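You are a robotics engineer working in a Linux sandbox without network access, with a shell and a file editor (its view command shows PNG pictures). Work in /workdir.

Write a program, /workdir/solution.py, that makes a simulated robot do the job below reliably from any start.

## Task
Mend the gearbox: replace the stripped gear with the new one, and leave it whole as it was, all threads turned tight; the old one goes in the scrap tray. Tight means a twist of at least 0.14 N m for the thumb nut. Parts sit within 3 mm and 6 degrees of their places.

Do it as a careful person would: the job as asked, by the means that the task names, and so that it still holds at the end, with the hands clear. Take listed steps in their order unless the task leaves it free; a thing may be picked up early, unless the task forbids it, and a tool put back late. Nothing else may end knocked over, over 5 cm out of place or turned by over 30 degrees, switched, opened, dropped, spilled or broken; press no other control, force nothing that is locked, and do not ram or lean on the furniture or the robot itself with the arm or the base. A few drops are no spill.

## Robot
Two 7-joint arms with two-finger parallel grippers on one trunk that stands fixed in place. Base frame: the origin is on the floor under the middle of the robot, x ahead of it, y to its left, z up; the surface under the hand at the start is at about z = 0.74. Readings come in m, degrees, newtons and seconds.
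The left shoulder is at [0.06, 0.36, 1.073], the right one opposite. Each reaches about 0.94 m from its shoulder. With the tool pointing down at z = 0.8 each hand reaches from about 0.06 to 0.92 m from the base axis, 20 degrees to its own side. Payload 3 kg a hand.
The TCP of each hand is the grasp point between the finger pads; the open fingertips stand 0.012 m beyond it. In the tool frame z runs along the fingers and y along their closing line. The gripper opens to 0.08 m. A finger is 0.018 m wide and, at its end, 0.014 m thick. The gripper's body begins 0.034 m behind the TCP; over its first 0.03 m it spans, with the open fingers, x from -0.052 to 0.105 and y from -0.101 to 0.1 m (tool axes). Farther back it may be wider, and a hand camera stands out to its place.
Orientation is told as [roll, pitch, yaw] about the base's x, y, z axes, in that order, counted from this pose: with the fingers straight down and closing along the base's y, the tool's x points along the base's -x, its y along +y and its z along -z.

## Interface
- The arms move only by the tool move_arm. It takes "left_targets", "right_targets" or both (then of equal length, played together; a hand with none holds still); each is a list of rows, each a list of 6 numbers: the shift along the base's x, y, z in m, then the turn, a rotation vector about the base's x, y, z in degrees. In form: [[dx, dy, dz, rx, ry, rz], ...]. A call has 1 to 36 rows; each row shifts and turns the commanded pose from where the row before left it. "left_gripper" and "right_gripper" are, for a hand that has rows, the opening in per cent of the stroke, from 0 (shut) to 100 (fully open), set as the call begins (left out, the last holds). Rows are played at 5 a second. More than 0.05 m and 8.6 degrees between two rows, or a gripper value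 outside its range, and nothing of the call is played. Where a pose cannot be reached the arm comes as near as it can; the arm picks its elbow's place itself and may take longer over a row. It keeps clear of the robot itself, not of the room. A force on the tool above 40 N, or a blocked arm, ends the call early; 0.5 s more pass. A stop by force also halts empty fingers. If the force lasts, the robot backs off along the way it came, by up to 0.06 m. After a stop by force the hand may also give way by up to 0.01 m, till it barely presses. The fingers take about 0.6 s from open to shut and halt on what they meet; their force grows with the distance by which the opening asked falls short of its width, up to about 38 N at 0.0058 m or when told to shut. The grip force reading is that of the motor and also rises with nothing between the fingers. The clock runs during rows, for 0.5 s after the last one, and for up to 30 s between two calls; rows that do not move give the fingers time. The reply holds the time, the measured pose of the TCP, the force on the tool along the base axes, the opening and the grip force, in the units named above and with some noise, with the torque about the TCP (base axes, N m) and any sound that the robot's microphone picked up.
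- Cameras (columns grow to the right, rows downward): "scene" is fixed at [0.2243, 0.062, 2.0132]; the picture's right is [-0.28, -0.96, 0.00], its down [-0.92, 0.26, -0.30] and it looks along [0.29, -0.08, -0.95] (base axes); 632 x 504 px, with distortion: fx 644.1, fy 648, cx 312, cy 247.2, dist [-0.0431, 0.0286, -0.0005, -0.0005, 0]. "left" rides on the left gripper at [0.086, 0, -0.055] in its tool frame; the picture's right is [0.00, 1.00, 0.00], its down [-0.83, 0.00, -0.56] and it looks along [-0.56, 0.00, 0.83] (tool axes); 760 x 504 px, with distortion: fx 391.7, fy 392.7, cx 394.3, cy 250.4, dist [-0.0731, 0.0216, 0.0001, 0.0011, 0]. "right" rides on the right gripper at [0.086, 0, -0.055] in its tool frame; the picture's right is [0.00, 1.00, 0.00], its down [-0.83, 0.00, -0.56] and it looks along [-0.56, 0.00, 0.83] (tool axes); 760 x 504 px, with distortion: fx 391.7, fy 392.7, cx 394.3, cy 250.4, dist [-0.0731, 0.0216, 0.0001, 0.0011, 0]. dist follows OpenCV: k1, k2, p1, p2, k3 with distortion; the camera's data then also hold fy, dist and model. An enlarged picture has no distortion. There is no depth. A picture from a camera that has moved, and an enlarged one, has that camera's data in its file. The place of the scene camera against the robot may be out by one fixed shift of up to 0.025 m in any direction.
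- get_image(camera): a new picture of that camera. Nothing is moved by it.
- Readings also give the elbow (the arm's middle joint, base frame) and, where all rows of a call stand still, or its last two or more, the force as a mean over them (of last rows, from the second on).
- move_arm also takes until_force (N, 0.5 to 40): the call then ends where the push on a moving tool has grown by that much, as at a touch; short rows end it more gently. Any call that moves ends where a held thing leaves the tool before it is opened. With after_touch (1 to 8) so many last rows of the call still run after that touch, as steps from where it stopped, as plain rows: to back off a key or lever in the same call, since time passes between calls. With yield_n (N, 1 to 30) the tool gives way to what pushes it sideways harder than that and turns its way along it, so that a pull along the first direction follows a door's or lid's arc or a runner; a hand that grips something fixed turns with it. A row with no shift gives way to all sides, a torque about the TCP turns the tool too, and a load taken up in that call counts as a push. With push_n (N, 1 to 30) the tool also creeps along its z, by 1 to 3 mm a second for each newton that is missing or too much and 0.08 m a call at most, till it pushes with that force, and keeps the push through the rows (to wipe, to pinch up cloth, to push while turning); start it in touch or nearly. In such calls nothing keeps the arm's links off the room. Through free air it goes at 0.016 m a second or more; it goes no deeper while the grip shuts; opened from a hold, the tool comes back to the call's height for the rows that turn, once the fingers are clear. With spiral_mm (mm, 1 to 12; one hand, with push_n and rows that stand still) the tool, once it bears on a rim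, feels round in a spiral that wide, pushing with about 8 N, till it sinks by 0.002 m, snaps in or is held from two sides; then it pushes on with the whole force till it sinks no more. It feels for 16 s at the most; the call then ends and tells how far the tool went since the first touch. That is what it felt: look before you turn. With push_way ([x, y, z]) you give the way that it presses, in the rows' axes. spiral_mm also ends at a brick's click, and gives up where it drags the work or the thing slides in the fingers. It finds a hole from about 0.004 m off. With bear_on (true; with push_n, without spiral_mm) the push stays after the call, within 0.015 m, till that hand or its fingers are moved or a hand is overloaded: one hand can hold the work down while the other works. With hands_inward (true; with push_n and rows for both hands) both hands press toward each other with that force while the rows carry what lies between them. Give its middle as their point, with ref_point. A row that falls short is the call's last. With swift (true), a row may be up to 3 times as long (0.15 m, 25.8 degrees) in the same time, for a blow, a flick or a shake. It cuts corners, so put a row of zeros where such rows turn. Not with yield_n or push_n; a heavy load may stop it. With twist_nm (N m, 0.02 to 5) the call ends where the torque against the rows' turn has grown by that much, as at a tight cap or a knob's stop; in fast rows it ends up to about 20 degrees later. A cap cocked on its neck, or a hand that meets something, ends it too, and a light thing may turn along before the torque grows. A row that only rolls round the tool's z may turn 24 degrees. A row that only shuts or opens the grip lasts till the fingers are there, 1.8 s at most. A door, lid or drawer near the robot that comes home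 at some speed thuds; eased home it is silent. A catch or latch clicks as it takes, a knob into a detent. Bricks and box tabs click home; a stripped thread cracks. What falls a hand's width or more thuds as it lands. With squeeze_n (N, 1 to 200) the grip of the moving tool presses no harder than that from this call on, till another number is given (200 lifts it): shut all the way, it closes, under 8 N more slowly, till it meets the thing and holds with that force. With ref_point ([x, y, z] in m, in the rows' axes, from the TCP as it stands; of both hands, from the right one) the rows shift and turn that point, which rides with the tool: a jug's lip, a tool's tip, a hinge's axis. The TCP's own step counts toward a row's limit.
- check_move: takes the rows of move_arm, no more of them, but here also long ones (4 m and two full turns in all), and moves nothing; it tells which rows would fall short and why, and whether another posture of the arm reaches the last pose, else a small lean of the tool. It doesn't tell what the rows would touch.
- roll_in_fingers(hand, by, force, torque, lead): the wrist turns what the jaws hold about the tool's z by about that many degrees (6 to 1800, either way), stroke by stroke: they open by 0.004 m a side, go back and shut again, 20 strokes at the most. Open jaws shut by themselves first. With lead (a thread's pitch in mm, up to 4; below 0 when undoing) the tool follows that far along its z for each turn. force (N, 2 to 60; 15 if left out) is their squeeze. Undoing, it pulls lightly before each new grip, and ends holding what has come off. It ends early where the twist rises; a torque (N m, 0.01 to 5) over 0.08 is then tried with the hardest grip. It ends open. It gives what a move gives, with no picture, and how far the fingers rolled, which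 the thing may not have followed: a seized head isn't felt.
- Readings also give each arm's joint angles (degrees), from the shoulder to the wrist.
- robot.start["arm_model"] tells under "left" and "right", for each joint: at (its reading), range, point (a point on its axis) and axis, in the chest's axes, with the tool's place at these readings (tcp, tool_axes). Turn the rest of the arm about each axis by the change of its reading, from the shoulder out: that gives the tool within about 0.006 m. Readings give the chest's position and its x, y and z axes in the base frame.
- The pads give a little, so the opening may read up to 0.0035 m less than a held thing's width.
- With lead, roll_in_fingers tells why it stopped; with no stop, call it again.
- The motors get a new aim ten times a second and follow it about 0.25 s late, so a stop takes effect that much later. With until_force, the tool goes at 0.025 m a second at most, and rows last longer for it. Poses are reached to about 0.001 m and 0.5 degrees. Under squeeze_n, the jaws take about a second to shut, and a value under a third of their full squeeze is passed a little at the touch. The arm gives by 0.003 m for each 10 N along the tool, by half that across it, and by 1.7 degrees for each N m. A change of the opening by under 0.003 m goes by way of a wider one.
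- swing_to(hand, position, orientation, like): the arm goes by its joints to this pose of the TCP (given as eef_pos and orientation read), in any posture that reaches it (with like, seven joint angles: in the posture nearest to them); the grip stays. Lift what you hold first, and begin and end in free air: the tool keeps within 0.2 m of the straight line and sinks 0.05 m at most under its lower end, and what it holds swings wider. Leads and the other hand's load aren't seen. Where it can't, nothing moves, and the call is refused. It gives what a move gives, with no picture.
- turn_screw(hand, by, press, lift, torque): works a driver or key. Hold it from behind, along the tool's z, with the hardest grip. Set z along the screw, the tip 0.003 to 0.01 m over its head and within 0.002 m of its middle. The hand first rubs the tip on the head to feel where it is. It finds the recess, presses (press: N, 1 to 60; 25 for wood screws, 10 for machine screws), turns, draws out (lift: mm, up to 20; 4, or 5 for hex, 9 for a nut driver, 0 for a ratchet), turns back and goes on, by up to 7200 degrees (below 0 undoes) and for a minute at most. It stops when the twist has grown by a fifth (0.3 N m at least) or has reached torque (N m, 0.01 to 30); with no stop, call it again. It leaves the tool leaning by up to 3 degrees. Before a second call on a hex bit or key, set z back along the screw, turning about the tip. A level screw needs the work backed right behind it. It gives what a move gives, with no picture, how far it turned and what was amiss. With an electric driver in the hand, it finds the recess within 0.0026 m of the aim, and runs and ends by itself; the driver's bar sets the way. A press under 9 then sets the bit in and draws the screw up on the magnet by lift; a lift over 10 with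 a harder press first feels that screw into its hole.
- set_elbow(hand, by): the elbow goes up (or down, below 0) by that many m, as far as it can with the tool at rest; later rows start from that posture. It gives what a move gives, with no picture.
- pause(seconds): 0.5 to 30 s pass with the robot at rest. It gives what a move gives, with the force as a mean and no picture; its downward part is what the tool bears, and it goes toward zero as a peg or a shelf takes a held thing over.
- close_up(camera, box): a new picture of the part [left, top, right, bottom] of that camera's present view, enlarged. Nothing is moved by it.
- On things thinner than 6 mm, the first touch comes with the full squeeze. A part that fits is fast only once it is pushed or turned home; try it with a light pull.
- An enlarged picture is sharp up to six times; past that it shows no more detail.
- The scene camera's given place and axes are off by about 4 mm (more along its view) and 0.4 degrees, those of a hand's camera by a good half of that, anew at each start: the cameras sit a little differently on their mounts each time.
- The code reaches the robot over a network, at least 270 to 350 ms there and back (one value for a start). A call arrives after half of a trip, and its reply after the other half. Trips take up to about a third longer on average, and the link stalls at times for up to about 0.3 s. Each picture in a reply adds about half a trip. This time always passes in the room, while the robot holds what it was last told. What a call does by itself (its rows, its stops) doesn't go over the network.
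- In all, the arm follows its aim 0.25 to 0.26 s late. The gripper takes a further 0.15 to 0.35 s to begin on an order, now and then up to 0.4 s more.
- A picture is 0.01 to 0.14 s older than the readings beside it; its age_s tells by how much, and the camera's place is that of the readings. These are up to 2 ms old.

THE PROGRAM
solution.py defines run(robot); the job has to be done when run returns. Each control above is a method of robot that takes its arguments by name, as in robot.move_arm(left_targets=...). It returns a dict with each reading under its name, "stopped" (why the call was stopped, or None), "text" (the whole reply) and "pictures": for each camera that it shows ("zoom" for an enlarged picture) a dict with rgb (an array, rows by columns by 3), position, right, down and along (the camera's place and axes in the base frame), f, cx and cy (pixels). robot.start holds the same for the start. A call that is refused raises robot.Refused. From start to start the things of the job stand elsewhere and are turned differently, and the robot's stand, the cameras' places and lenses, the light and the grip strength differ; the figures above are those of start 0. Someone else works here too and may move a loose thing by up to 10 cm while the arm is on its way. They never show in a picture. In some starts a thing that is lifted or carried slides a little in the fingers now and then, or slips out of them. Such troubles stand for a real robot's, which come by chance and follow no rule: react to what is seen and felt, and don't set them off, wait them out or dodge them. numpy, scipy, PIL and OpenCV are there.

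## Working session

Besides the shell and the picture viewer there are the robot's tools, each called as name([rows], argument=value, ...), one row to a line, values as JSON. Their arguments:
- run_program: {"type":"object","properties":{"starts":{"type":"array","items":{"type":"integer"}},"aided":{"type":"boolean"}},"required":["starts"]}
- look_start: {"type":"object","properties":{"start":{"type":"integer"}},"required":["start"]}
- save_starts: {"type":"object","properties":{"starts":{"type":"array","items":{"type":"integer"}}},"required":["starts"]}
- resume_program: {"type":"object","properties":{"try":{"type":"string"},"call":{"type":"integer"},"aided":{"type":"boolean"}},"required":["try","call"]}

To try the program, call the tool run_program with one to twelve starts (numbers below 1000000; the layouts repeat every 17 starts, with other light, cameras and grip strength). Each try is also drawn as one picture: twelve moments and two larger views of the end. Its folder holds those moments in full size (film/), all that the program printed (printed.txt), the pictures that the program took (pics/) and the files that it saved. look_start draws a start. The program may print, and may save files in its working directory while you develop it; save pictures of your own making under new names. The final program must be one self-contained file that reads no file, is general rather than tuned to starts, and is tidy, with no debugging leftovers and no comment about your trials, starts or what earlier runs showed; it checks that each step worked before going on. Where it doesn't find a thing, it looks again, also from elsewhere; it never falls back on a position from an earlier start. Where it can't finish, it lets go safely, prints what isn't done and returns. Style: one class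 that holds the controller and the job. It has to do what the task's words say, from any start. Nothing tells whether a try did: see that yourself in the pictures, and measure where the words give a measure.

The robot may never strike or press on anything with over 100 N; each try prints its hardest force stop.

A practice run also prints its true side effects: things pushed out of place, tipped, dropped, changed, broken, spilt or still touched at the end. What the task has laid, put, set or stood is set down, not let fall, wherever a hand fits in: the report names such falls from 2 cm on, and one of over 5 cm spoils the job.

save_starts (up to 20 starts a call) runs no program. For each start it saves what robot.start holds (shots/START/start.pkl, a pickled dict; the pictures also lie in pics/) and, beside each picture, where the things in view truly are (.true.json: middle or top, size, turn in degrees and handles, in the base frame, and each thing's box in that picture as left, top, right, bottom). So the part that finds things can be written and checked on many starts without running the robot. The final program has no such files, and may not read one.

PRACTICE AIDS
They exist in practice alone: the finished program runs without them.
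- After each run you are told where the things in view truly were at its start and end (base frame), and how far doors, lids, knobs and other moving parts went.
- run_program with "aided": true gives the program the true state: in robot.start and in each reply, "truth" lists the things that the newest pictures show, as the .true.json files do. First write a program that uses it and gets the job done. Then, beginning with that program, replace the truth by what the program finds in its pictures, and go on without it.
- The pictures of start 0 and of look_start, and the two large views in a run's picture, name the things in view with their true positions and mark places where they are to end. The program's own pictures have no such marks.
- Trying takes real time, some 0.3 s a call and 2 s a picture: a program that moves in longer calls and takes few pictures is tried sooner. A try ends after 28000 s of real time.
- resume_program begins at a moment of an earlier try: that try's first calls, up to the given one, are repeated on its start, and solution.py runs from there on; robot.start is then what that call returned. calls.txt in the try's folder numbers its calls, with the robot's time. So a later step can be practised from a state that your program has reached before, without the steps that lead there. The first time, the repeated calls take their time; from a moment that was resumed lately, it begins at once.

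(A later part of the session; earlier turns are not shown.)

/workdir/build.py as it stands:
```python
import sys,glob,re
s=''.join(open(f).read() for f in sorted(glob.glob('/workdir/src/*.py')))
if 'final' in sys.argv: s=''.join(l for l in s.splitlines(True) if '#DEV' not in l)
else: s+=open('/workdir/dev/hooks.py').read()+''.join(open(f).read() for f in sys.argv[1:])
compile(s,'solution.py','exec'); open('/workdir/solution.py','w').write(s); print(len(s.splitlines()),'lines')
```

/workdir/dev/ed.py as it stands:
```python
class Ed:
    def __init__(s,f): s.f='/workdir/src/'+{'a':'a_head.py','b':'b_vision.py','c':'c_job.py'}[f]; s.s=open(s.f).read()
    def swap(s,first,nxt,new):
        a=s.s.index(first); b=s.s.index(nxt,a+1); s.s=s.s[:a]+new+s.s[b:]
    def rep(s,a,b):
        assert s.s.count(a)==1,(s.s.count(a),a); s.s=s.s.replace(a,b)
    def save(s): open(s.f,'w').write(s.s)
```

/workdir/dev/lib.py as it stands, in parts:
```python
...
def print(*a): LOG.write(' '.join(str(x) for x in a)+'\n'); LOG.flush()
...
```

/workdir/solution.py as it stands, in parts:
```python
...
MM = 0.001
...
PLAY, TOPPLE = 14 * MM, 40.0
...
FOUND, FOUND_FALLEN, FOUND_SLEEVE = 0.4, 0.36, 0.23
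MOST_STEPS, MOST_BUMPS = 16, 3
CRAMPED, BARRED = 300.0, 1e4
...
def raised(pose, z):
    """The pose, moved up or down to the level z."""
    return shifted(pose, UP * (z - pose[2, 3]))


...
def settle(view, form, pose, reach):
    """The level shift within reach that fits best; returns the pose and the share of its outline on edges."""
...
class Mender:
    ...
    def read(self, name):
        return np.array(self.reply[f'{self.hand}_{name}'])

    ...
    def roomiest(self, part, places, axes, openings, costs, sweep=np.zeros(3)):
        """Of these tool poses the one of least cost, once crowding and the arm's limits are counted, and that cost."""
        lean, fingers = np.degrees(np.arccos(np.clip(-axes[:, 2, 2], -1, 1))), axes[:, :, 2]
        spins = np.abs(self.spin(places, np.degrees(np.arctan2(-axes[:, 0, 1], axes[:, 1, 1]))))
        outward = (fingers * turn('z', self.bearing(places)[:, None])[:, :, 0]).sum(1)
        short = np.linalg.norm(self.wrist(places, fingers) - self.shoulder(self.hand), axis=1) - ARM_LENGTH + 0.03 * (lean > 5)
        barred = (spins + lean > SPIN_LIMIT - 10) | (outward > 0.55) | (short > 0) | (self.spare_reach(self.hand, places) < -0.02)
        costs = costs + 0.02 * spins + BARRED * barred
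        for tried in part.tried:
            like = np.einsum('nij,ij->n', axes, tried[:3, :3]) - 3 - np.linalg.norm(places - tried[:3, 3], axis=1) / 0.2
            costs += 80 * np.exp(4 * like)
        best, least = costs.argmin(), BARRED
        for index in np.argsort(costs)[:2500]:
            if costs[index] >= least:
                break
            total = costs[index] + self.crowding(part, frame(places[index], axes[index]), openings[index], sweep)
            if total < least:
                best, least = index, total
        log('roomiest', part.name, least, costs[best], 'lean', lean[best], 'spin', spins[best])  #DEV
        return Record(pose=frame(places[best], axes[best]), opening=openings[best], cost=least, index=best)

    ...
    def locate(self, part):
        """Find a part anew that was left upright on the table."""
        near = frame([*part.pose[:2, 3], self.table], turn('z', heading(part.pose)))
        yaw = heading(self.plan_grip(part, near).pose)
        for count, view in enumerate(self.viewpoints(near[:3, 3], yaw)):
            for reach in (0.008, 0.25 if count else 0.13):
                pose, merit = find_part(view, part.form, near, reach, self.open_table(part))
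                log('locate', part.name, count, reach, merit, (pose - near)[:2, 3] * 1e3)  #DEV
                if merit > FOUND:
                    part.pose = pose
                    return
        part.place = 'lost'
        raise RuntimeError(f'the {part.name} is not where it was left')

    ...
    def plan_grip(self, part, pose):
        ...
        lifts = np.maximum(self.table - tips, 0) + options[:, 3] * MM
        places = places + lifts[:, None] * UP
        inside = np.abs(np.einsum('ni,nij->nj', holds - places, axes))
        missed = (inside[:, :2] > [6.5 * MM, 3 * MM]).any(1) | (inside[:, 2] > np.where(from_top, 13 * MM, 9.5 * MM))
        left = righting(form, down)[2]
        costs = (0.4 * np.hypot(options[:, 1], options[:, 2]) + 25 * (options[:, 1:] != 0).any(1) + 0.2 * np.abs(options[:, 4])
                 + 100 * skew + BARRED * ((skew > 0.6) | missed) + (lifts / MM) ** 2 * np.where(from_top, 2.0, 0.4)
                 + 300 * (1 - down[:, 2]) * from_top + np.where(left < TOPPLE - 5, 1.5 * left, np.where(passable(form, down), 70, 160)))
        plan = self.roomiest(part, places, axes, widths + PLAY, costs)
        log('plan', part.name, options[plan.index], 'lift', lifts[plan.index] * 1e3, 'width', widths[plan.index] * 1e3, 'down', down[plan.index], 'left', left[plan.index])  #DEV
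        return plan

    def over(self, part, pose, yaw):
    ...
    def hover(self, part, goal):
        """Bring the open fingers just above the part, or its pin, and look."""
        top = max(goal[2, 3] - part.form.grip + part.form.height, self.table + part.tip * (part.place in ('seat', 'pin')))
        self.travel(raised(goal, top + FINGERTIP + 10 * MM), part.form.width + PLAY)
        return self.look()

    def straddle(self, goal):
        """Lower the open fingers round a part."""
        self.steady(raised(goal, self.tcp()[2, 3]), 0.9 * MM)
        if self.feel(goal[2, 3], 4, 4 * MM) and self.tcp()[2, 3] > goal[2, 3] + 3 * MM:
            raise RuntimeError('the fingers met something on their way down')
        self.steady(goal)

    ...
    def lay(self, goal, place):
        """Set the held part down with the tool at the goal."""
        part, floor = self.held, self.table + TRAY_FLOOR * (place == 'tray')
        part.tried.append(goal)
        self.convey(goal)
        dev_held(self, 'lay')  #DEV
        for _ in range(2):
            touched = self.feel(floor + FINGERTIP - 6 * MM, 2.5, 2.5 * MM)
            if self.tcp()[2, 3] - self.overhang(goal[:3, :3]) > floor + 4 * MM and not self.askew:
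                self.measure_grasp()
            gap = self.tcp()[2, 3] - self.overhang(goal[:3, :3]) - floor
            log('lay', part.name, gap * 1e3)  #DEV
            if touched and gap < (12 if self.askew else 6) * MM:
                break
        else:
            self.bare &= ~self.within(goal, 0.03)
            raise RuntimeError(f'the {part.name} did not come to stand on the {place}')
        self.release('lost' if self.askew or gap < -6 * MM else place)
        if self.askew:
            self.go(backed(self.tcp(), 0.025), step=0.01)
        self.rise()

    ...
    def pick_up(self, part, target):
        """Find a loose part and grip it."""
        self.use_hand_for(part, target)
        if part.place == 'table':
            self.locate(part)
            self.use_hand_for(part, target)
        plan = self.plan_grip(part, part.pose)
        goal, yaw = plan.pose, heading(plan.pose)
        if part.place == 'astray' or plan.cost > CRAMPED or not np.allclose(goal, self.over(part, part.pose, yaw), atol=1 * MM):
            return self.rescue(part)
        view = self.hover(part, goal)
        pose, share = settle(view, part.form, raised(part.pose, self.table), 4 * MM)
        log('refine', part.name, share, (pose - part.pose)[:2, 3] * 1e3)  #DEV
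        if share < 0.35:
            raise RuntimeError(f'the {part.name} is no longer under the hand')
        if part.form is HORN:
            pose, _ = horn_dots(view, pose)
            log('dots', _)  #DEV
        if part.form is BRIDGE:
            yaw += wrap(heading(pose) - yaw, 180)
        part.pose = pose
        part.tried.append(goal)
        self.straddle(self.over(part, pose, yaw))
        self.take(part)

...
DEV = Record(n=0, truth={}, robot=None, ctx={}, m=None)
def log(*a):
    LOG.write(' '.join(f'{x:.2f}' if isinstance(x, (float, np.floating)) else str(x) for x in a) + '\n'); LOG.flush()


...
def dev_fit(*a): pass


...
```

```bash
cd /workdir && sed -n 300,561p src/b_vision.py; cat dev/hooks.py
```

```text
            return raised(pose, table)
    return None


def face(form):
    """Points on the form's upper faces, where it shows its colour."""
    if form.block is not None:
        return lattice([-0.085, 0.085], [-0.011, 0.011], 0.022) + UP * form.height
    return ring(0.7 * form.radius, max(form.drums)[2], np.arange(12) * np.pi / 6)


def find_part(view, form, near, reach, allowed=None):
    """The best fit of an upright part on the level of the pose near, within reach of it and where allowed(places).

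    Returns its pose and its merit, from 0 to 1.
    """
    colours, guesses = likeness(view, form.colour), [near]
    if form.block is not None:
        guesses = [frame(near[:3, 3], turn('z', half) @ pose[:3, :3]) for half in (0, 180)
                   for pose, length, width in patches(view, form.colour, near[2, 3] + form.height)
                   if length > 0.1 and width > 0.015 and apart(pose, near) < reach + 0.06]
    best, best_merit = near, 0.0
    for guess in guesses:
        shifts = grid_of_shifts(reach, 2 * MM)
        shifts = shifts[allowed(guess[:3, 3] + shifts)] if allowed else shifts
        if not len(shifts):
            continue
        pixels = project(view, carry(guess, face(form)) + shifts[:, None])
        colour = (sample(colours, pixels) * in_sight(view, pixels)).mean(1)
        shifts, colour = shifts[colour > 0.55], colour[colour > 0.55]
        score = colour * match(view, form, guess, shifts, 0.8 * MM) if len(shifts) else np.zeros(1)
        for _ in range(4):
            index = score.argmax()
            if score[index] < 0.12:
                break
            pose, share = settle(view, form, shifted(guess, shifts[index]), 2.5 * MM)
            if share * colour[index] > best_merit:
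                best, best_merit = pose, share * colour[index]
            score[np.linalg.norm(shifts - shifts[index], axis=1) < 8 * MM] = 0
    return best, best_merit


def show_colour(view, form, others):
    """For each pixel: how well it could show the form and not a known thing of its colour, and whether it is bare table."""
    colours = likeness(view, form.colour)
    for other, at in others:
        if other.colour == form.colour or {other.colour, form.colour} == {'white', 'brown'}:
            cv2.fillConvexPoly(colours, cv2.convexHull(project(view, carry(at, hull(other, 1 * MM))).astype(np.int32)), 0)
    bare = cv2.erode(bare_table(view).astype(np.float32), np.ones((3, 3)))
    return np.dstack([colours * (1 - bare), bare])


def colour_shown(views, colours, points):
    """For each set of points (..., point, 3): how much of it has the colour in the two pictures that show most.

    It is none where the pictures see through to the table.
    """
    shares = []
    for view, colour in zip(views, colours):
        pixels = project(view, points)
        shares.append((sample(colour, pixels) * in_sight(view, pixels)[..., None]).mean(-2))
    colour, bare = np.moveaxis(shares, -1, 0)
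    return np.sort(colour, axis=0)[-2:].mean(0) * (bare.mean(0) < 0.3)


def edge_field(view, sigma):
    """For each pixel: a vector at twice the angle of its edge, as long as the edge is clear, from 0 to 1."""
    image, sigma = smoothed(view, sigma)
    if sigma not in view.fields:
        x, y = (cv2.Sobel(image, -1, *way, scale=sigma / 4) for way in ((1, 0), (0, 1)))
        xx, yy, xy = ((first * second).sum(-1) for first, second in ((x, x), (y, y), (x, y)))
        view.fields[sigma] = np.dstack([xx - yy, 2 * xy]) / (xx + yy + 0.1 ** 2)[..., None]
    return view.fields[sigma]


def alignment(views, form, pose, shifts, blur, others=()):
    """For each shift of the pose: how well the pictures' edges run along its outline, about 1 at best and 0 by chance.

    Each stretch of the outline counts once, however many points crowd on it, and a long outline tells more.
    """
    total, length = np.zeros(len(shifts)), 1.0
    for view in views:
        points, tangents, toothed = outline(view, form, pose, others, stripes=6)
        points, scale = carry(pose, points), pixels_per_metre(view, pose[:3, 3])
        pixels, normals = across(view, points, tangents @ pose[:3, :3].T)
        _, stretch, crowd = np.unique(np.rint(pixels / (2.5 * MM * scale)) @ [1, 1e4], return_inverse=True, return_counts=True)
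        (x, y), weights = normals.T, 1 / crowd[stretch]
        for group, width in ((~toothed, blur), (toothed, 1.1 * MM)):
            if group.any():
                pixels = project(view, points[group] + shifts[:, None])
                field, seen = sample(edge_field(view, width * scale), pixels), in_sight(view, pixels)
                total += (seen * (field[..., 0] * (x * x - y * y)[group] + field[..., 1] * (2 * x * y)[group])) @ weights[group]
        length += weights.sum()
    return total / np.sqrt(length * 0.4 * len(views) * len(form.edges[0]))


def attitudes(form, floor, cells):
    """Axes for every way that a round part can lie, or that a bar can which covers the largest patch of these cells."""
    if len(cells) < 3:
        return []
    if form.block is not None:
        patch = label(np.bincount(cells, minlength=len(floor.places)).reshape(-1, floor.columns))[0].ravel()[cells]
        places = floor.places[cells[patch == np.bincount(patch).argmax()], :2]
        way = np.linalg.svd(places - places.mean(0), full_matrices=False)[2][0]
        return turn('ZYX', np.array(list(product((-3, 0, 3, 177, 180, 183), range(-24, 25, 4), range(-90, 90, 15))))
                    + [np.degrees(np.arctan2(way[1], way[0])), 0, 0])
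    return turn('ZY', [[yaw, slope] for slope in range(0, 91 if form.reversible else 181, 10)
                       for yaw in np.linspace(0, 360, int(27 * np.sin(np.radians(slope))) + 1, endpoint=False)])


def skyline(solids, places, margin):
    """For each place: the top level of those solids, each a form and a pose, that stand within a margin of it."""
    heights = np.full(places.shape[:-1], -np.inf)
    for form, pose in solids:
        offset = places[..., :2] - pose[:2, 3]
        if form.block is not None:
            inside = np.all(np.abs(offset @ pose[:2, :2]) < form.block[:2] + margin, axis=-1)
            heights[inside] = np.maximum(heights[inside], pose[2, 3] + form.height)
        for radius, _, top, _ in form.drums:
            inside = np.hypot(offset[..., 0], offset[..., 1]) < radius + margin
            heights[inside] = np.maximum(heights[inside], pose[2, 3] + top)
    return heights


def resting(form, axes, floor, cells):
    """The places of the form's middle where it rests with these axes, lowered over the cells of the floor.

    It must be borne on both sides along its slope and must not be overhanging across it.
    """
    points, play = (hull(form) - form.middle) @ axes.T, 0.1 * form.radius + 0.4 * MM
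    points = points[points[:, 2] < points[:, 2].min() + 0.045]
    under = cells[:, None] + np.rint(points[:, :2] / FINE_CELL).astype(int) @ [1, floor.columns]
    ways = ring(1, 0, np.arctan2(axes[1, 2], axes[0, 2]) + np.arange(4) * np.pi / 2)
    beyond = (points @ ways.T > [2 * MM, -play, 2 * MM, -play]).astype(np.float32)
    gaps, last = floor.near[under] - points[:, 2], np.inf
    for solid in floor.layers:
        heights = (solid[under] - points[:, 2]).max(1)
        borne = ((gaps > heights[:, None] - play) @ beyond).all(1) & (heights < last)
        yield np.c_[floor.places[cells[borne], :2], heights[borne]]
        last = heights


def find_fallen(views, form, floor, pin, last, others):
    """The best fit of a part, however it rests on the floor or hangs on its pin; returns its pose and its merit.

    The floor is a square grid of places, with the cells to be searched, the level of what is near each place, and
    two layers of what is solid there: with and without the loose things, which a fall may have pushed away.
    The pin is a list of places for the part's middle, from the seat upward.  The pose last known is tried too.
    """
    colours = [show_colour(view, form, others) for view in views]
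    core = 0.7 * (hull(form) - form.middle)
    core, guesses = core[::len(core) // 24], {None: (np.inf, last)}
    above = np.c_[floor.places[floor.cells, :2], floor.layers[-1][floor.cells]]
    shown = [colour_shown(views, colours, above[:, None] + ring(0.3 * form.radius, z, np.arange(3) * 2.1))
             for z in np.arange(6 * MM, form.radius + 8 * MM, 6 * MM)]
    cells = floor.cells[np.max(shown, axis=0) > 0.4]
    for axes in attitudes(form, floor, cells):
        lowest = pin[0, 2] + min(axes[2, 2], 0) * (2 * form.middle[2] - form.height) - 1 * MM
        middles = np.vstack([*resting(form, axes, floor, cells), pin[pin[:, 2] > lowest]])
        colour = colour_shown(views, colours, middles[:, None] + core @ axes.T)
        tiles = np.floor(middles[:, :2] / 0.06) @ [1000, 1]
        for tile in np.unique(tiles[colour > 0.4]):
            chosen = (tiles == tile) & (colour > 0.4)
            here, key = middles[chosen], (tile, round(tilt(axes) / 10))
            scores = alignment(views, form, about_middle(form, here.mean(0), axes), here - here.mean(0), 0.7 * MM)
            scores *= 1 + colour[chosen]
            if scores.max() > guesses.get(key, [0])[0]:
                guesses[key] = scores.max(), about_middle(form, here[scores.argmax()], axes)
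    best, best_merit = last, 0.0
    for score, guess in sorted(guesses.values(), key=lambda guess: -guess[0])[:13]:
        pose, _ = fit(views, form, guess, np.array([1.5 * MM] * 3 + [4.0] * 3), 2.0 * MM, others)
        colour = colour_shown(views, colours, carry(pose, form.middle + core))
        merit = alignment(views, form, pose, np.zeros((1, 3)), 0.35 * MM, others)[0] * (1 + colour) / 2
        dev_fit(form, guess, pose, score, colour, merit)  #DEV
        if merit > best_merit:
            best, best_merit = pose, merit
    return best, best_merit


def slide_in_hand(view, form, pose):
    """How far below this pose the held part hangs."""
    drops = np.arange(-4 * MM, form.slack, 0.25 * MM)
    shifts = (lattice([-0.7 * MM, 0.7 * MM], [-0.7 * MM, 0.7 * MM], 0.7 * MM) - drops[:, None, None] * UP).reshape(-1, 3)
    scores = match(view, form, pose, shifts, 0.3 * MM, contrast=0.4, teeth=0.2)
    return drops[scores.reshape(len(drops), -1).mean(1).argmax()]


def bare_table(view):
    """The pixels that show nothing but the table top."""
    image = smoothed(view, 1.4)[0]
    step = image - table_colour(view)
    slope = np.sqrt(sum(cv2.Sobel(image, -1, *way, scale=1 / 8) ** 2 for way in ((1, 0), (0, 1))).sum(-1))
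    plain = (np.ptp(step, axis=-1) < 0.16) & ~view.blind
    plain &= slope < max(0.018, 3.5 * np.median(slope[plain])) if plain.any() else False
    plain = cv2.erode(plain.astype(np.uint8), np.ones((5, 5), np.uint8))
    _, labels, stats, _ = cv2.connectedComponentsWithStats(plain, connectivity=4)
    bare = np.zeros(plain.shape, np.uint8)
    for patch in np.flatnonzero(stats[1:, cv2.CC_STAT_AREA] > 0.04 * plain.size) + 1:
        if abs(np.median(step[labels == patch])) < 0.3:
            bare[labels == patch] = 1
    return cv2.dilate(cv2.morphologyEx(bare, cv2.MORPH_CLOSE, np.ones((3, 3), np.uint8)), np.ones((7, 7), np.uint8)) > 0


def finger_mask(view, tcp, width):
    """The pixels that the fingers cover at this opening."""
    mask = np.zeros(view.blind.shape, np.uint8)
    pad = [(x, y, z) for x in (0.0, 0.010) for y in (0.0, 0.016) for z in (-0.012, 0.013)]
    shank = [(x, y, z) for x in (-0.012, 0.012) for y, z in ((0.006, 0.012), (0.016, 0.012), (0.008, -0.034), (0.034, -0.034))]
    for side in (-1, 1):
        for corners in (pad, shank):
            pixels = project(view, carry(tcp, (np.array(corners) + [0, width / 2, 0]) * [1, side, 1]))
            cv2.fillConvexPoly(mask, cv2.convexHull(pixels.astype(np.int32)), 1)
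    return mask > 0


def landmarks(view, box):
    """The tops of the horn and the nuts that the picture shows near their seats.

    Each is (view, point in the gearbox frame, pixel, pixels per metre, the horn's turn or None).
    """
    for _, form, u, seat, _ in PARTS[:3]:
        pose = box @ frame([u, 0, seat * MM])
        if not in_sight(view, project(view, carry(pose, ring(form.radius, form.height, np.arange(8))))).all():
            continue
        pose, merit = find_part(view, form, pose, 14 * MM)
        pose, contrast = horn_dots(view, pose) if form is HORN else (pose, 1.0)
        if merit > FOUND and contrast > 0.1:
            yield (view, [u, 0, seat * MM + form.height], project(view, carry(pose, UP * form.height)),
                   pixels_per_metre(view, pose[:3, 3]), heading(pose) if form is HORN else None)


def adjust(marks, box, level_doubt):
    """The camera's error on its mount and the gearbox frame that best explain the landmarks, and each one's miss."""
    spread = np.array([2 * MM, 2 * MM, 4 * MM, 0.005, 0.005, 0.005, 0.02, 0.02, level_doubt, 3.0])

    def unpack(x):
        x = x * spread
        return (frame(x[:3], Rotation.from_rotvec(x[3:6]).as_matrix()),
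                frame(box[:3, 3] + x[6:9], turn('z', x[9]) @ box[:3, :3]))

    def misses(x):
        mount, moved = unpack(x)
        return np.array([project(view, carry(moved, point), view.given @ mount) - pixel for view, point, pixel, _, _ in marks])

    scales = np.array([mark[3] for mark in marks])[:, None]
    x = least_squares(lambda x: np.r_[(misses(x) / np.hypot(0.3, 0.1 * MM * scales)).ravel(), x],
                      np.zeros(len(spread)), loss='soft_l1', f_scale=2).x
    return (*unpack(x), np.linalg.norm(misses(x) / scales, axis=1))


def hand_surface(opening):
    """Points on the hand in the tool frame, with a small margin: fingers, body, what it carries, and wrist."""
    def sheet(xs, ys, z):
        return (lattice(xs, ys, 6.0) + UP * z) * MM

    half = opening / 2 / MM
    side = np.vstack([sheet([-9, 9], [half, half + 14], 12), sheet([-10, 10], [half, half + 16], 0),
                      sheet([-11, 11], [half + 16, half + 30], -18), sheet([-21, 21], [0, 103], -34),
                      *[sheet([x, x], [0, 104], z) for x, z in ((-26, -55), (26, -55), (-33, -85), (33, -85))],
                      sheet([-55, -28], [0, 19], -43), sheet([72, 100], [0, 19], -48), sheet([112, 112], [0, 19], -66)])
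    angles = np.linspace(0, 2 * np.pi, 24, endpoint=False)
    return np.vstack([side, side * [1, -1, 1], ring(0.05, -0.108, angles), ring(0.06, -0.17, angles), ring(0.06, -0.24, angles)])

# ---------------------------------------------------------------- development hooks
import pickle, re, time, traceback
np.set_printoptions(precision=2, suppress=True, linewidth=200)
LOG = open('log.txt', 'w')
DEV = Record(n=0, truth={}, robot=None, ctx={}, m=None)


def log(*a):
    LOG.write(' '.join(f'{x:.2f}' if isinstance(x, (float, np.floating)) else str(x) for x in a) + '\n'); LOG.flush()


class Proxy:
    def __init__(s, robot):
        s.r, s.start, s.Refused = robot, robot.start, robot.Refused

    def __getattr__(s, name):
        def call(**k):
            DEV.n += 1
            try:
                r = getattr(s.r, name)(**k)
            except Exception as e:
                log(DEV.n, name, 'REFUSED', e); DEV.n -= 1; raise
            if 'truth' in r and r.get('pictures'):
                T = r['truth']; DEV.truth = T['things'] if isinstance(T, dict) else T
            DEV.last = r
            m = DEV.m
            if name in ('get_image',) or m is None or m.hand not in m.boxes: return r
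            h = m.hand; I = np.linalg.inv(m.box)
            txt = [l for l in r['text'].split('\n') if not l.startswith(('left_', 'right_', 'chest', 'time_s', 'left joints', 'right joints', 'truth', 'stops so', 'stopped'))]
            opt = ' '.join(f'{a.split("_")[-1 if "grip" in a else 0]}={b:.3g}' for a, b in k.items() if isinstance(b, (int, float)))
            log(f"  {DEV.n} {r['time_s']} {h[0]}{len(k.get(h + '_targets', []))} {opt}", np.round(carry(I, r[h + '_eef_pos'] + m.offsets[h]) * 1e3, 1), f"y{r[h + '_orientation'][2]} j{r[h + '_joint angles'][-1]:.0f}",
                f"F{np.round(I[:3, :3] @ r[h + '_contact_force']).astype(int)} T{r[h + '_torque'][2]} w{r[h + '_grip_width'] * 1e3:.1f} g{r[h + '_grip_force']:.0f}", str(r['stopped'] or '').replace('the force on the tool', 'F').replace('stopped in ', '')[:150], *txt)
            return r
        return call


def dev_wrap(robot):
    init = Mender.__init__
    def hooked(self, r):
        init(self, r); DEV.m = self
    Mender.__init__ = hooked
    return Proxy(robot)


def true_of(m, part, near):
    key = {'horn': 'round horn', 'right nut': 'thumb nut', 'left nut': 'thumb nut', 'bridge': 'red bridge', 'sleeve': 'spacer sleeve'}.get(part.name, part.name)
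    c = [t for t in DEV.truth if t['name'] == key and 'centre' in t]
    return min(c, key=lambda t: np.linalg.norm(t['centre'] - near)) if c else None


def dev_look(m, view):
    import sys
    why = [f.name for f in traceback.extract_stack() if f.name in ('calibrate', 'locate', 'locate_tray', 'take_off', 'pick_up', 'thread_on', 'survey', 'dev_held', 'lay', 'find_near', 'rescue', 'turn_over', 'dev_drop')]
    P = DEV.last['pictures'][m.hand]
    cv2.imwrite(f'v{DEV.n:04d}.jpg', P['rgb'][:, :, ::-1], [cv2.IMWRITE_JPEG_QUALITY, 96, cv2.IMWRITE_JPEG_SAMPLING_FACTOR, cv2.IMWRITE_JPEG_SAMPLING_FACTOR_444])
    DEV.ctx[DEV.n] = dict(why=why[-1] if why else '', P={k: v for k, v in P.items() if k != 'rgb'}, mount=m.mounts[m.hand], hand=m.hand, tcp=m.tcp(), width=float(m.read('grip_width')),
                          box=m.boxes.get(m.hand), held=m.held and m.held.name, grasp=None if m.grasp is None else m.grasp.copy(), truth=DEV.truth,
                          parts={p.name: (p.place, p.pose) for p in m.parts}, offset=m.offsets[m.hand].copy(), part=getattr(DEV, 'part', None), tray=m.tray)
    pickle.dump(DEV.ctx, open('ctx.pkl', 'wb'))
    log(f'  {DEV.n} look', why[-1:], 'offset', m.offsets[m.hand] * 1e3)
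    if m.held:
        p = m.tcp() @ m.grasp; c = carry(p, UP * m.held.form.height / 2); t = true_of(m, m.held, c)
        if t: log('    TRUE in hand', m.held.name, m.tcp()[:3, :3].T @ (t['centre'] - c + m.offsets[m.hand]) * 1e3, 'tilt', t['tilt'], 'yaw', round(wrap(t['yaw'] - heading(p))))


def dev_held(m, tag):
    if m.held and tag in DEV_LOOKS:
        keep = m.offsets[m.hand].copy(); log('  #', tag); m.look(); DEV.ctx[DEV.n]['tag'] = tag; m.offsets[m.hand] = keep


def dev_convey(m, poses):
    log('convey', ' '.join(str(np.round(carry(np.linalg.inv(m.box), p[:3, 3]) * 1e3).astype(int)).replace(' ', ',').replace(',,', ',').replace(',,', ',').replace('[,', '[') for p in poses[::4] + poses[-1:]))


def dev_map(m, name):
    pickle.dump((m.map_frame, m.cells, m.bare, m.ground), open('map.pkl', 'wb')); h = m.relief(None, m.cells); im = np.dstack([m.bare * 90, np.clip(h * 2000, 0, 255), (h > 0) * 120]).astype(np.uint8)[::-1]
    cv2.imwrite(f'map_{name}.png', cv2.resize(im, None, fx=3, fy=3, interpolation=cv2.INTER_NEAREST))


def dev_fit(*a): pass


def dev_found(m, part, place, reach, pose, merit):
    c = place if pose is None else carry(pose, UP * part.form.height / 2)
    ns = sorted(DEV.ctx)[-4:]
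    ts = [t for n in ns for t in DEV.ctx[n]['truth']]
    DEV.truth, keep = ts, DEV.truth
    t = true_of(m, part, c); DEV.truth = keep
    DEV.ctx[ns[-1]]['found'] = dict(ns=ns, place=place, reach=reach, pose=pose, merit=merit)
    pickle.dump(DEV.ctx, open('ctx.pkl', 'wb'))
    I = np.linalg.inv(m.box)
    log('FOUND', ns[-1], part.name, 'merit', merit, 'at', carry(I, c) * 1e3, 'tilt', None if pose is None else tilt(pose), '| true', t and carry(I, t['centre']) * 1e3, t and t['tilt'])


def dev_handover(m, goal):
    log('handover miss', (np.linalg.inv(goal) @ m.tcp())[:3, 3] * 1e3)
    m.held = None; keep = m.offsets[m.hand].copy(); m.look(); m.offsets[m.hand] = keep


def dev_end(robot):
    log('cpu', time.process_time())


DEV_LOOKS = ()
_step = Mender.step_toward
def _named(self, part, place):
    DEV.part = part.name
    return _step(self, part, place)
Mender.step_toward = _named
```

```bash
cd /workdir && sed -n '985,1060p' runs/031_start16/log.txt | grep -v '^  [0-9]' | cut -c1-200; sed -n '628,660p' runs/031_start16/log.txt | cut -c1-160
```

```text
steady [  1.43  -0.21 -24.41] -0.20 0
steady [-1.57 -1.01 -2.21] 0.30 1
steady [-0.87  0.89 -1.61] -0.20 2
thread_on output gear 0 0.61 [ 0.07 -0.19]
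steady [-0.33 -0.1   1.4 ] 0.40 0
press_home output gear -0.79
== bridge table -> seat
roomiest bridge 1024.29 102.76 lean 14.00 spin 22.23
plan bridge [170   0 -14   3  45] lift 3.09 width 29.35 down [0.24 0.   0.97] left 0.00
locate bridge 0 0.01 0.81 [-0.18  0.32]
roomiest bridge 1043.48 60.68 lean 28.00 spin 12.17
plan bridge [180   0 -28   0  45] lift 6.17 width 29.80 down [0.47 0.   0.88] left 0.00
roomiest bridge 780.13 106.89 lean 14.00 spin 17.38
plan bridge [ 10   0 -14   3 -45] lift 3.00 width 29.35 down [ 0.24 -0.    0.97] left 0.00
roomiest bridge 1043.48 60.68 lean 28.00 spin 12.17
plan bridge [180   0 -28   0  45] lift 6.17 width 29.80 down [0.47 0.   0.88] left 0.00
posture right [-21.6 -22.1  -5.4 149.1  -2.1  52.7 -25.2]
roomiest bridge 1.13 1.13 lean 0.00 spin 54.72
roomiest bridge 1.57 1.57 lean 0.00 spin 78.56
drag bridge [-14.64  -3.27   0.  ]
== bridge lost -> seat
FOUND 679 bridge merit 1.08 at [-11.19 -73.57   5.38] tilt 0.33 | true [-10.48 -74.25   6.65] 0
== bridge table -> seat
roomiest bridge 642.98 68.09 lean 14.00 spin 23.39
plan bridge [  0   0 -14   3 -45] lift 3.09 width 29.80 down [0.24 0.   0.97] left 0.00
locate bridge 0 0.01 0.88 [0.07 0.38]
roomiest bridge 625.05 93.97 lean 14.00 spin 16.84
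plan bridge [ 10   0 -14   3   0] lift 3.09 width 29.35 down [0.24 0.   0.97] left 0.00
roomiest bridge 625.05 93.97 lean 14.00 spin 16.84
plan bridge [ 10   0 -14   3   0] lift 3.09 width 29.35 down [0.24 0.   0.97] left 0.00
roomiest bridge 590.02 107.41 lean 15.00 spin 2.00
plan bridge [190   0  15   3   0] lift 3.96 width 29.35 down [-0.26  0.    0.97] left 0.00
posture left [-18.3 -21.9  -8.4 149.   -3.7  52.7 -23.8]
roomiest bridge 10.76 2.26 lean 0.00 spin 112.96
roomiest bridge 17.84 15.26 lean 0.00 spin 88.24
drag bridge [-14.78   2.55   0.  ]
FOUND 435 sleeve merit 0.67 at [-87.67  52.77   6.23] tilt 0.18 | true [-87.87  51.9    6.65] 0
== sleeve table -> seat
roomiest sleeve 40.75 40.75 lean 0.00 spin 60.24
plan sleeve [350   0   0   0   0] lift 0.00 width 11.60 down [0. 0. 1.] left 0.00
  436 1185.9 l22 gripper=100 squeeze=200 [-86.5  16.5 170.2] y-10.1 j4 F[-1  0  0] T-0.01 w79.7 g0 
  437 1187.2 l0 seconds=0.5 [-86.3  16.4 170.2] y-10.4 j4 F[0 0 1] T0.03 w79.7 g0 
  438 look ['locate'] offset [ 0.69 -0.01 -1.05]
locate sleeve 0 0.01 0.83 [0.12 0.05]
roomiest sleeve 40.47 40.47 lean 0.00 spin 48.89
plan sleeve [350   0   0   0   0] lift 0.00 width 11.60 down [0. 0. 1.] left 0.00
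  439 1190.4 l6 gripper=32 squeeze=200 [-85.5  55.5  37.1] y-10.0 j6 F[0 0 0] T0.0 w25.7 g0 
  440 1191.5 l1 gripper=32 squeeze=200 [-88.1  51.7  32.5] y-10.1 j6 F[ 0  0 -1] T0.02 w25.7 g0 
  441 1192.9 l0 seconds=0.5 [-88.3  51.9  33. ] y-10.1 j6 F[0 0 1] T0.05 w25.7 g0 
  442 look ['pick_up'] offset [ 0.99 -0.27 -1.35]
refine sleeve 0.22 [ 0.61 -3.16]
TROUBLE the sleeve is no longer under the hand
  443 1195.1 l1 gripper=44.6 squeeze=200 [-87.6  52.4  33.3] y-10.1 j6 F[0 0 0] T0.01 w35.8 g0 
  444 1196.9 l5  [-90.   51.2 139.7] y-10.1 j5 F[0 0 0] T0.02 w35.8 g0 
== sleeve table -> seat
roomiest sleeve 40.49 40.49 lean 0.00 spin 50.05
plan sleeve [350   0   0   0   0] lift 0.00 width 11.60 down [0. 0. 1.] left 0.00
  445 1198.9 l2 gripper=100 squeeze=200 [-86.4  14.5 171. ] y-10.0 j4 F[0 0 1] T0.0 w79.3 g0 
  446 1200.3 l0 seconds=0.5 [-86.3  14.6 171.2] y-10.0 j4 F[ 0  0 -1] T0.0 w79.3 g0 
  447 look ['locate'] offset [ 0.77  0.24 -1.3 ]
locate sleeve 0 0.01 0.79 [-0.27  0.04]
roomiest sleeve 40.48 40.48 lean 0.00 spin 48.59
plan sleeve [350   0   0   0   0] lift 0.00 width 11.60 down [0. 0. 1.] left 0.00
  448 1203.4 l6 gripper=32 squeeze=200 [-85.8  54.   32.4] y-10.1 j6 F[0 0 1] T0.02 w26.0 g0 
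  449 1204.5 l1 gripper=32 squeeze=200 [-88.5  52.3  33.6] y-9.5 j6 F[0 0 1] T0.02 w26.0 g0 
  450 1205.9 l0 seconds=0.5 [-88.5  52.4  34.1] y-9.6 j6 F[0 0 1] T0.01 w26.0 g0 
  451 look ['pick_up'] offset [ 0.61 -0.36 -1.55]
refine sleeve 0.26 [ 2.27 -1.79]
TROUBLE the sleeve is no longer under the hand
```

View /workdir/runs/031_start16/v0442.jpg

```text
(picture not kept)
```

```bash
cd /workdir && cat > /tmp/e1.py <<'EOF'
exec(open('/workdir/dev/ed.py').read())
e=Ed('c')
e.rep("""        view = self.hover(part, goal)
        pose, share = settle(view, part.form, raised(part.pose, self.table), 4 * MM)
""","""        part.tried.append(goal)
        view = self.hover(part, goal)
        pose, share = settle(view, part.form, raised(part.pose, self.table), 4 * MM)
""")
e.rep("""        part.pose = pose
        part.tried.append(goal)
        self.straddle(""","""        part.pose = pose
        self.straddle(""")
e.rep("f'the {part.name} is no longer under the hand'","f'the {part.name} is not seen under the hand'")
e.rep(", cost=least, index=best)",", cost=least)")
e.rep("""        plan = self.roomiest(part, places, axes, widths + PLAY, costs)
        log('plan', part.name, options[plan.index], 'lift', lifts[plan.index] * 1e3, 'width', widths[plan.index] * 1e3, 'down', down[plan.index], 'left', left[plan.index])  #DEV
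        return plan
""","""        return self.roomiest(part, places, axes, widths + PLAY, costs)
""")
e.save()
e=Ed('a')
e.rep("MOST_STEPS, MOST_BUMPS = 16, 3","MOST_STEPS, MOST_BUMPS = 30, 3")
e.save()
EOF
python /tmp/e1.py && python build.py final && rm -rf dev/src_v8 && cp -r src dev/src_v8 && cp solution.py dev/final_v2.py
python - <<'EOF'
import ast,re,builtins
s=open('/workdir/solution.py').read(); t=ast.parse(s)
names=[n.id for n in ast.walk(t) if isinstance(n,ast.Name) and isinstance(n.ctx,ast.Load)]
attrs=[n.attr for n in ast.walk(t) if isinstance(n,ast.Attribute)]
# unused top-level / methods
for n in t.body:
    if isinstance(n,ast.FunctionDef) and n.name not in names: print('unused fn',n.name)
    if isinstance(n,ast.Assign):
        for x in ast.walk(n):
            if isinstance(x,ast.Name) and isinstance(x.ctx,ast.Store) and x.id not in names: print('unused const',x.id)
    if isinstance(n,(ast.Import,ast.ImportFrom)):
        for a in n.names:
            if (a.asname or a.name) not in names: print('unused import',a.name)
    if isinstance(n,ast.ClassDef):
        for m in n.body:
            if isinstance(m,ast.FunctionDef) and m.name not in attrs and m.name!='__init__': print('unused method',m.name)
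# unused locals / args, undefined names
top={x.id for n in t.body if isinstance(n,ast.Assign) for x in ast.walk(n) if isinstance(x,ast.Name)}|{n.name for n in t.body if isinstance(n,(ast.FunctionDef,ast.ClassDef))}|{a.asname or a.name for n in t.body if isinstance(n,(ast.Import,ast.ImportFrom)) for a in n.names}|set(dir(builtins))
fs=[n for n in t.body if isinstance(n,ast.FunctionDef)]+[m for n in t.body if isinstance(n,ast.ClassDef) for m in n.body if isinstance(m,ast.FunctionDef)]
for f in fs:
    st={x.id for x in ast.walk(f) if isinstance(x,ast.Name) and isinstance(x.ctx,ast.Store)}|{x.arg for x in ast.walk(f) if isinstance(x,ast.arg)}|{x.name for x in ast.walk(f) if isinstance(x,(ast.FunctionDef,ast.ExceptHandler)) and x is not f and x.name}
    ld={x.id for x in ast.walk(f) if isinstance(x,ast.Name) and isinstance(x.ctx,ast.Load)}
    if st-ld-{'_','self'}: print(f.name,'unused',st-ld-{'_','self'})
    if ld-st-top: print(f.name,'UNDEFINED',ld-st-top)
print('longest line',max(map(len,s.splitlines())), sum(len(l)>130 for l in s.splitlines()))
print(re.findall(r'.*(?:DEV|dev_|log\(|open\(|truth).*',s))
EOF
```

```text
1834 lines
unused fn run
find_fallen unused {'score'}
longest line 136 3
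["    image = np.log(picture['rgb'].astype(np.float32) + 10)"]
```

```bash
cd /workdir && cat > /tmp/e2.py <<'EOF'
exec(open('/workdir/dev/ed.py').read())
e=Ed('b')
e.rep("for score, guess in sorted(guesses.values()","for _, guess in sorted(guesses.values()")
e.rep("dev_fit(form, guess, pose, score, colour, merit)  #DEV","dev_fit(form, guess, pose, 0.0, colour, merit)  #DEV")
e.save()
EOF
python /tmp/e2.py && python build.py final && cp -r src/* dev/src_v8/ && cp solution.py dev/final_v2.py && awk 'length>130{print FILENAME":"FNR": "$0}' solution.py
```

```text
1834 lines
solution.py:1372:             widths = np.where(from_top, form.width, 2 * form.radius * np.sqrt(1.0001 - jaws[:, 2] ** 2) + form.height * jaws[:, 2])
solution.py:1384:                  + 300 * (1 - down[:, 2]) * from_top + np.where(left < TOPPLE - 5, 1.5 * left, np.where(passable(form, down), 70, 160)))
solution.py:1546:         crowding = [min(self.crowding(part, tool_pose(middle + shift + UP * 8 * MM, yaw), 2 * part.form.radius + PLAY) for yaw in yaws)
```

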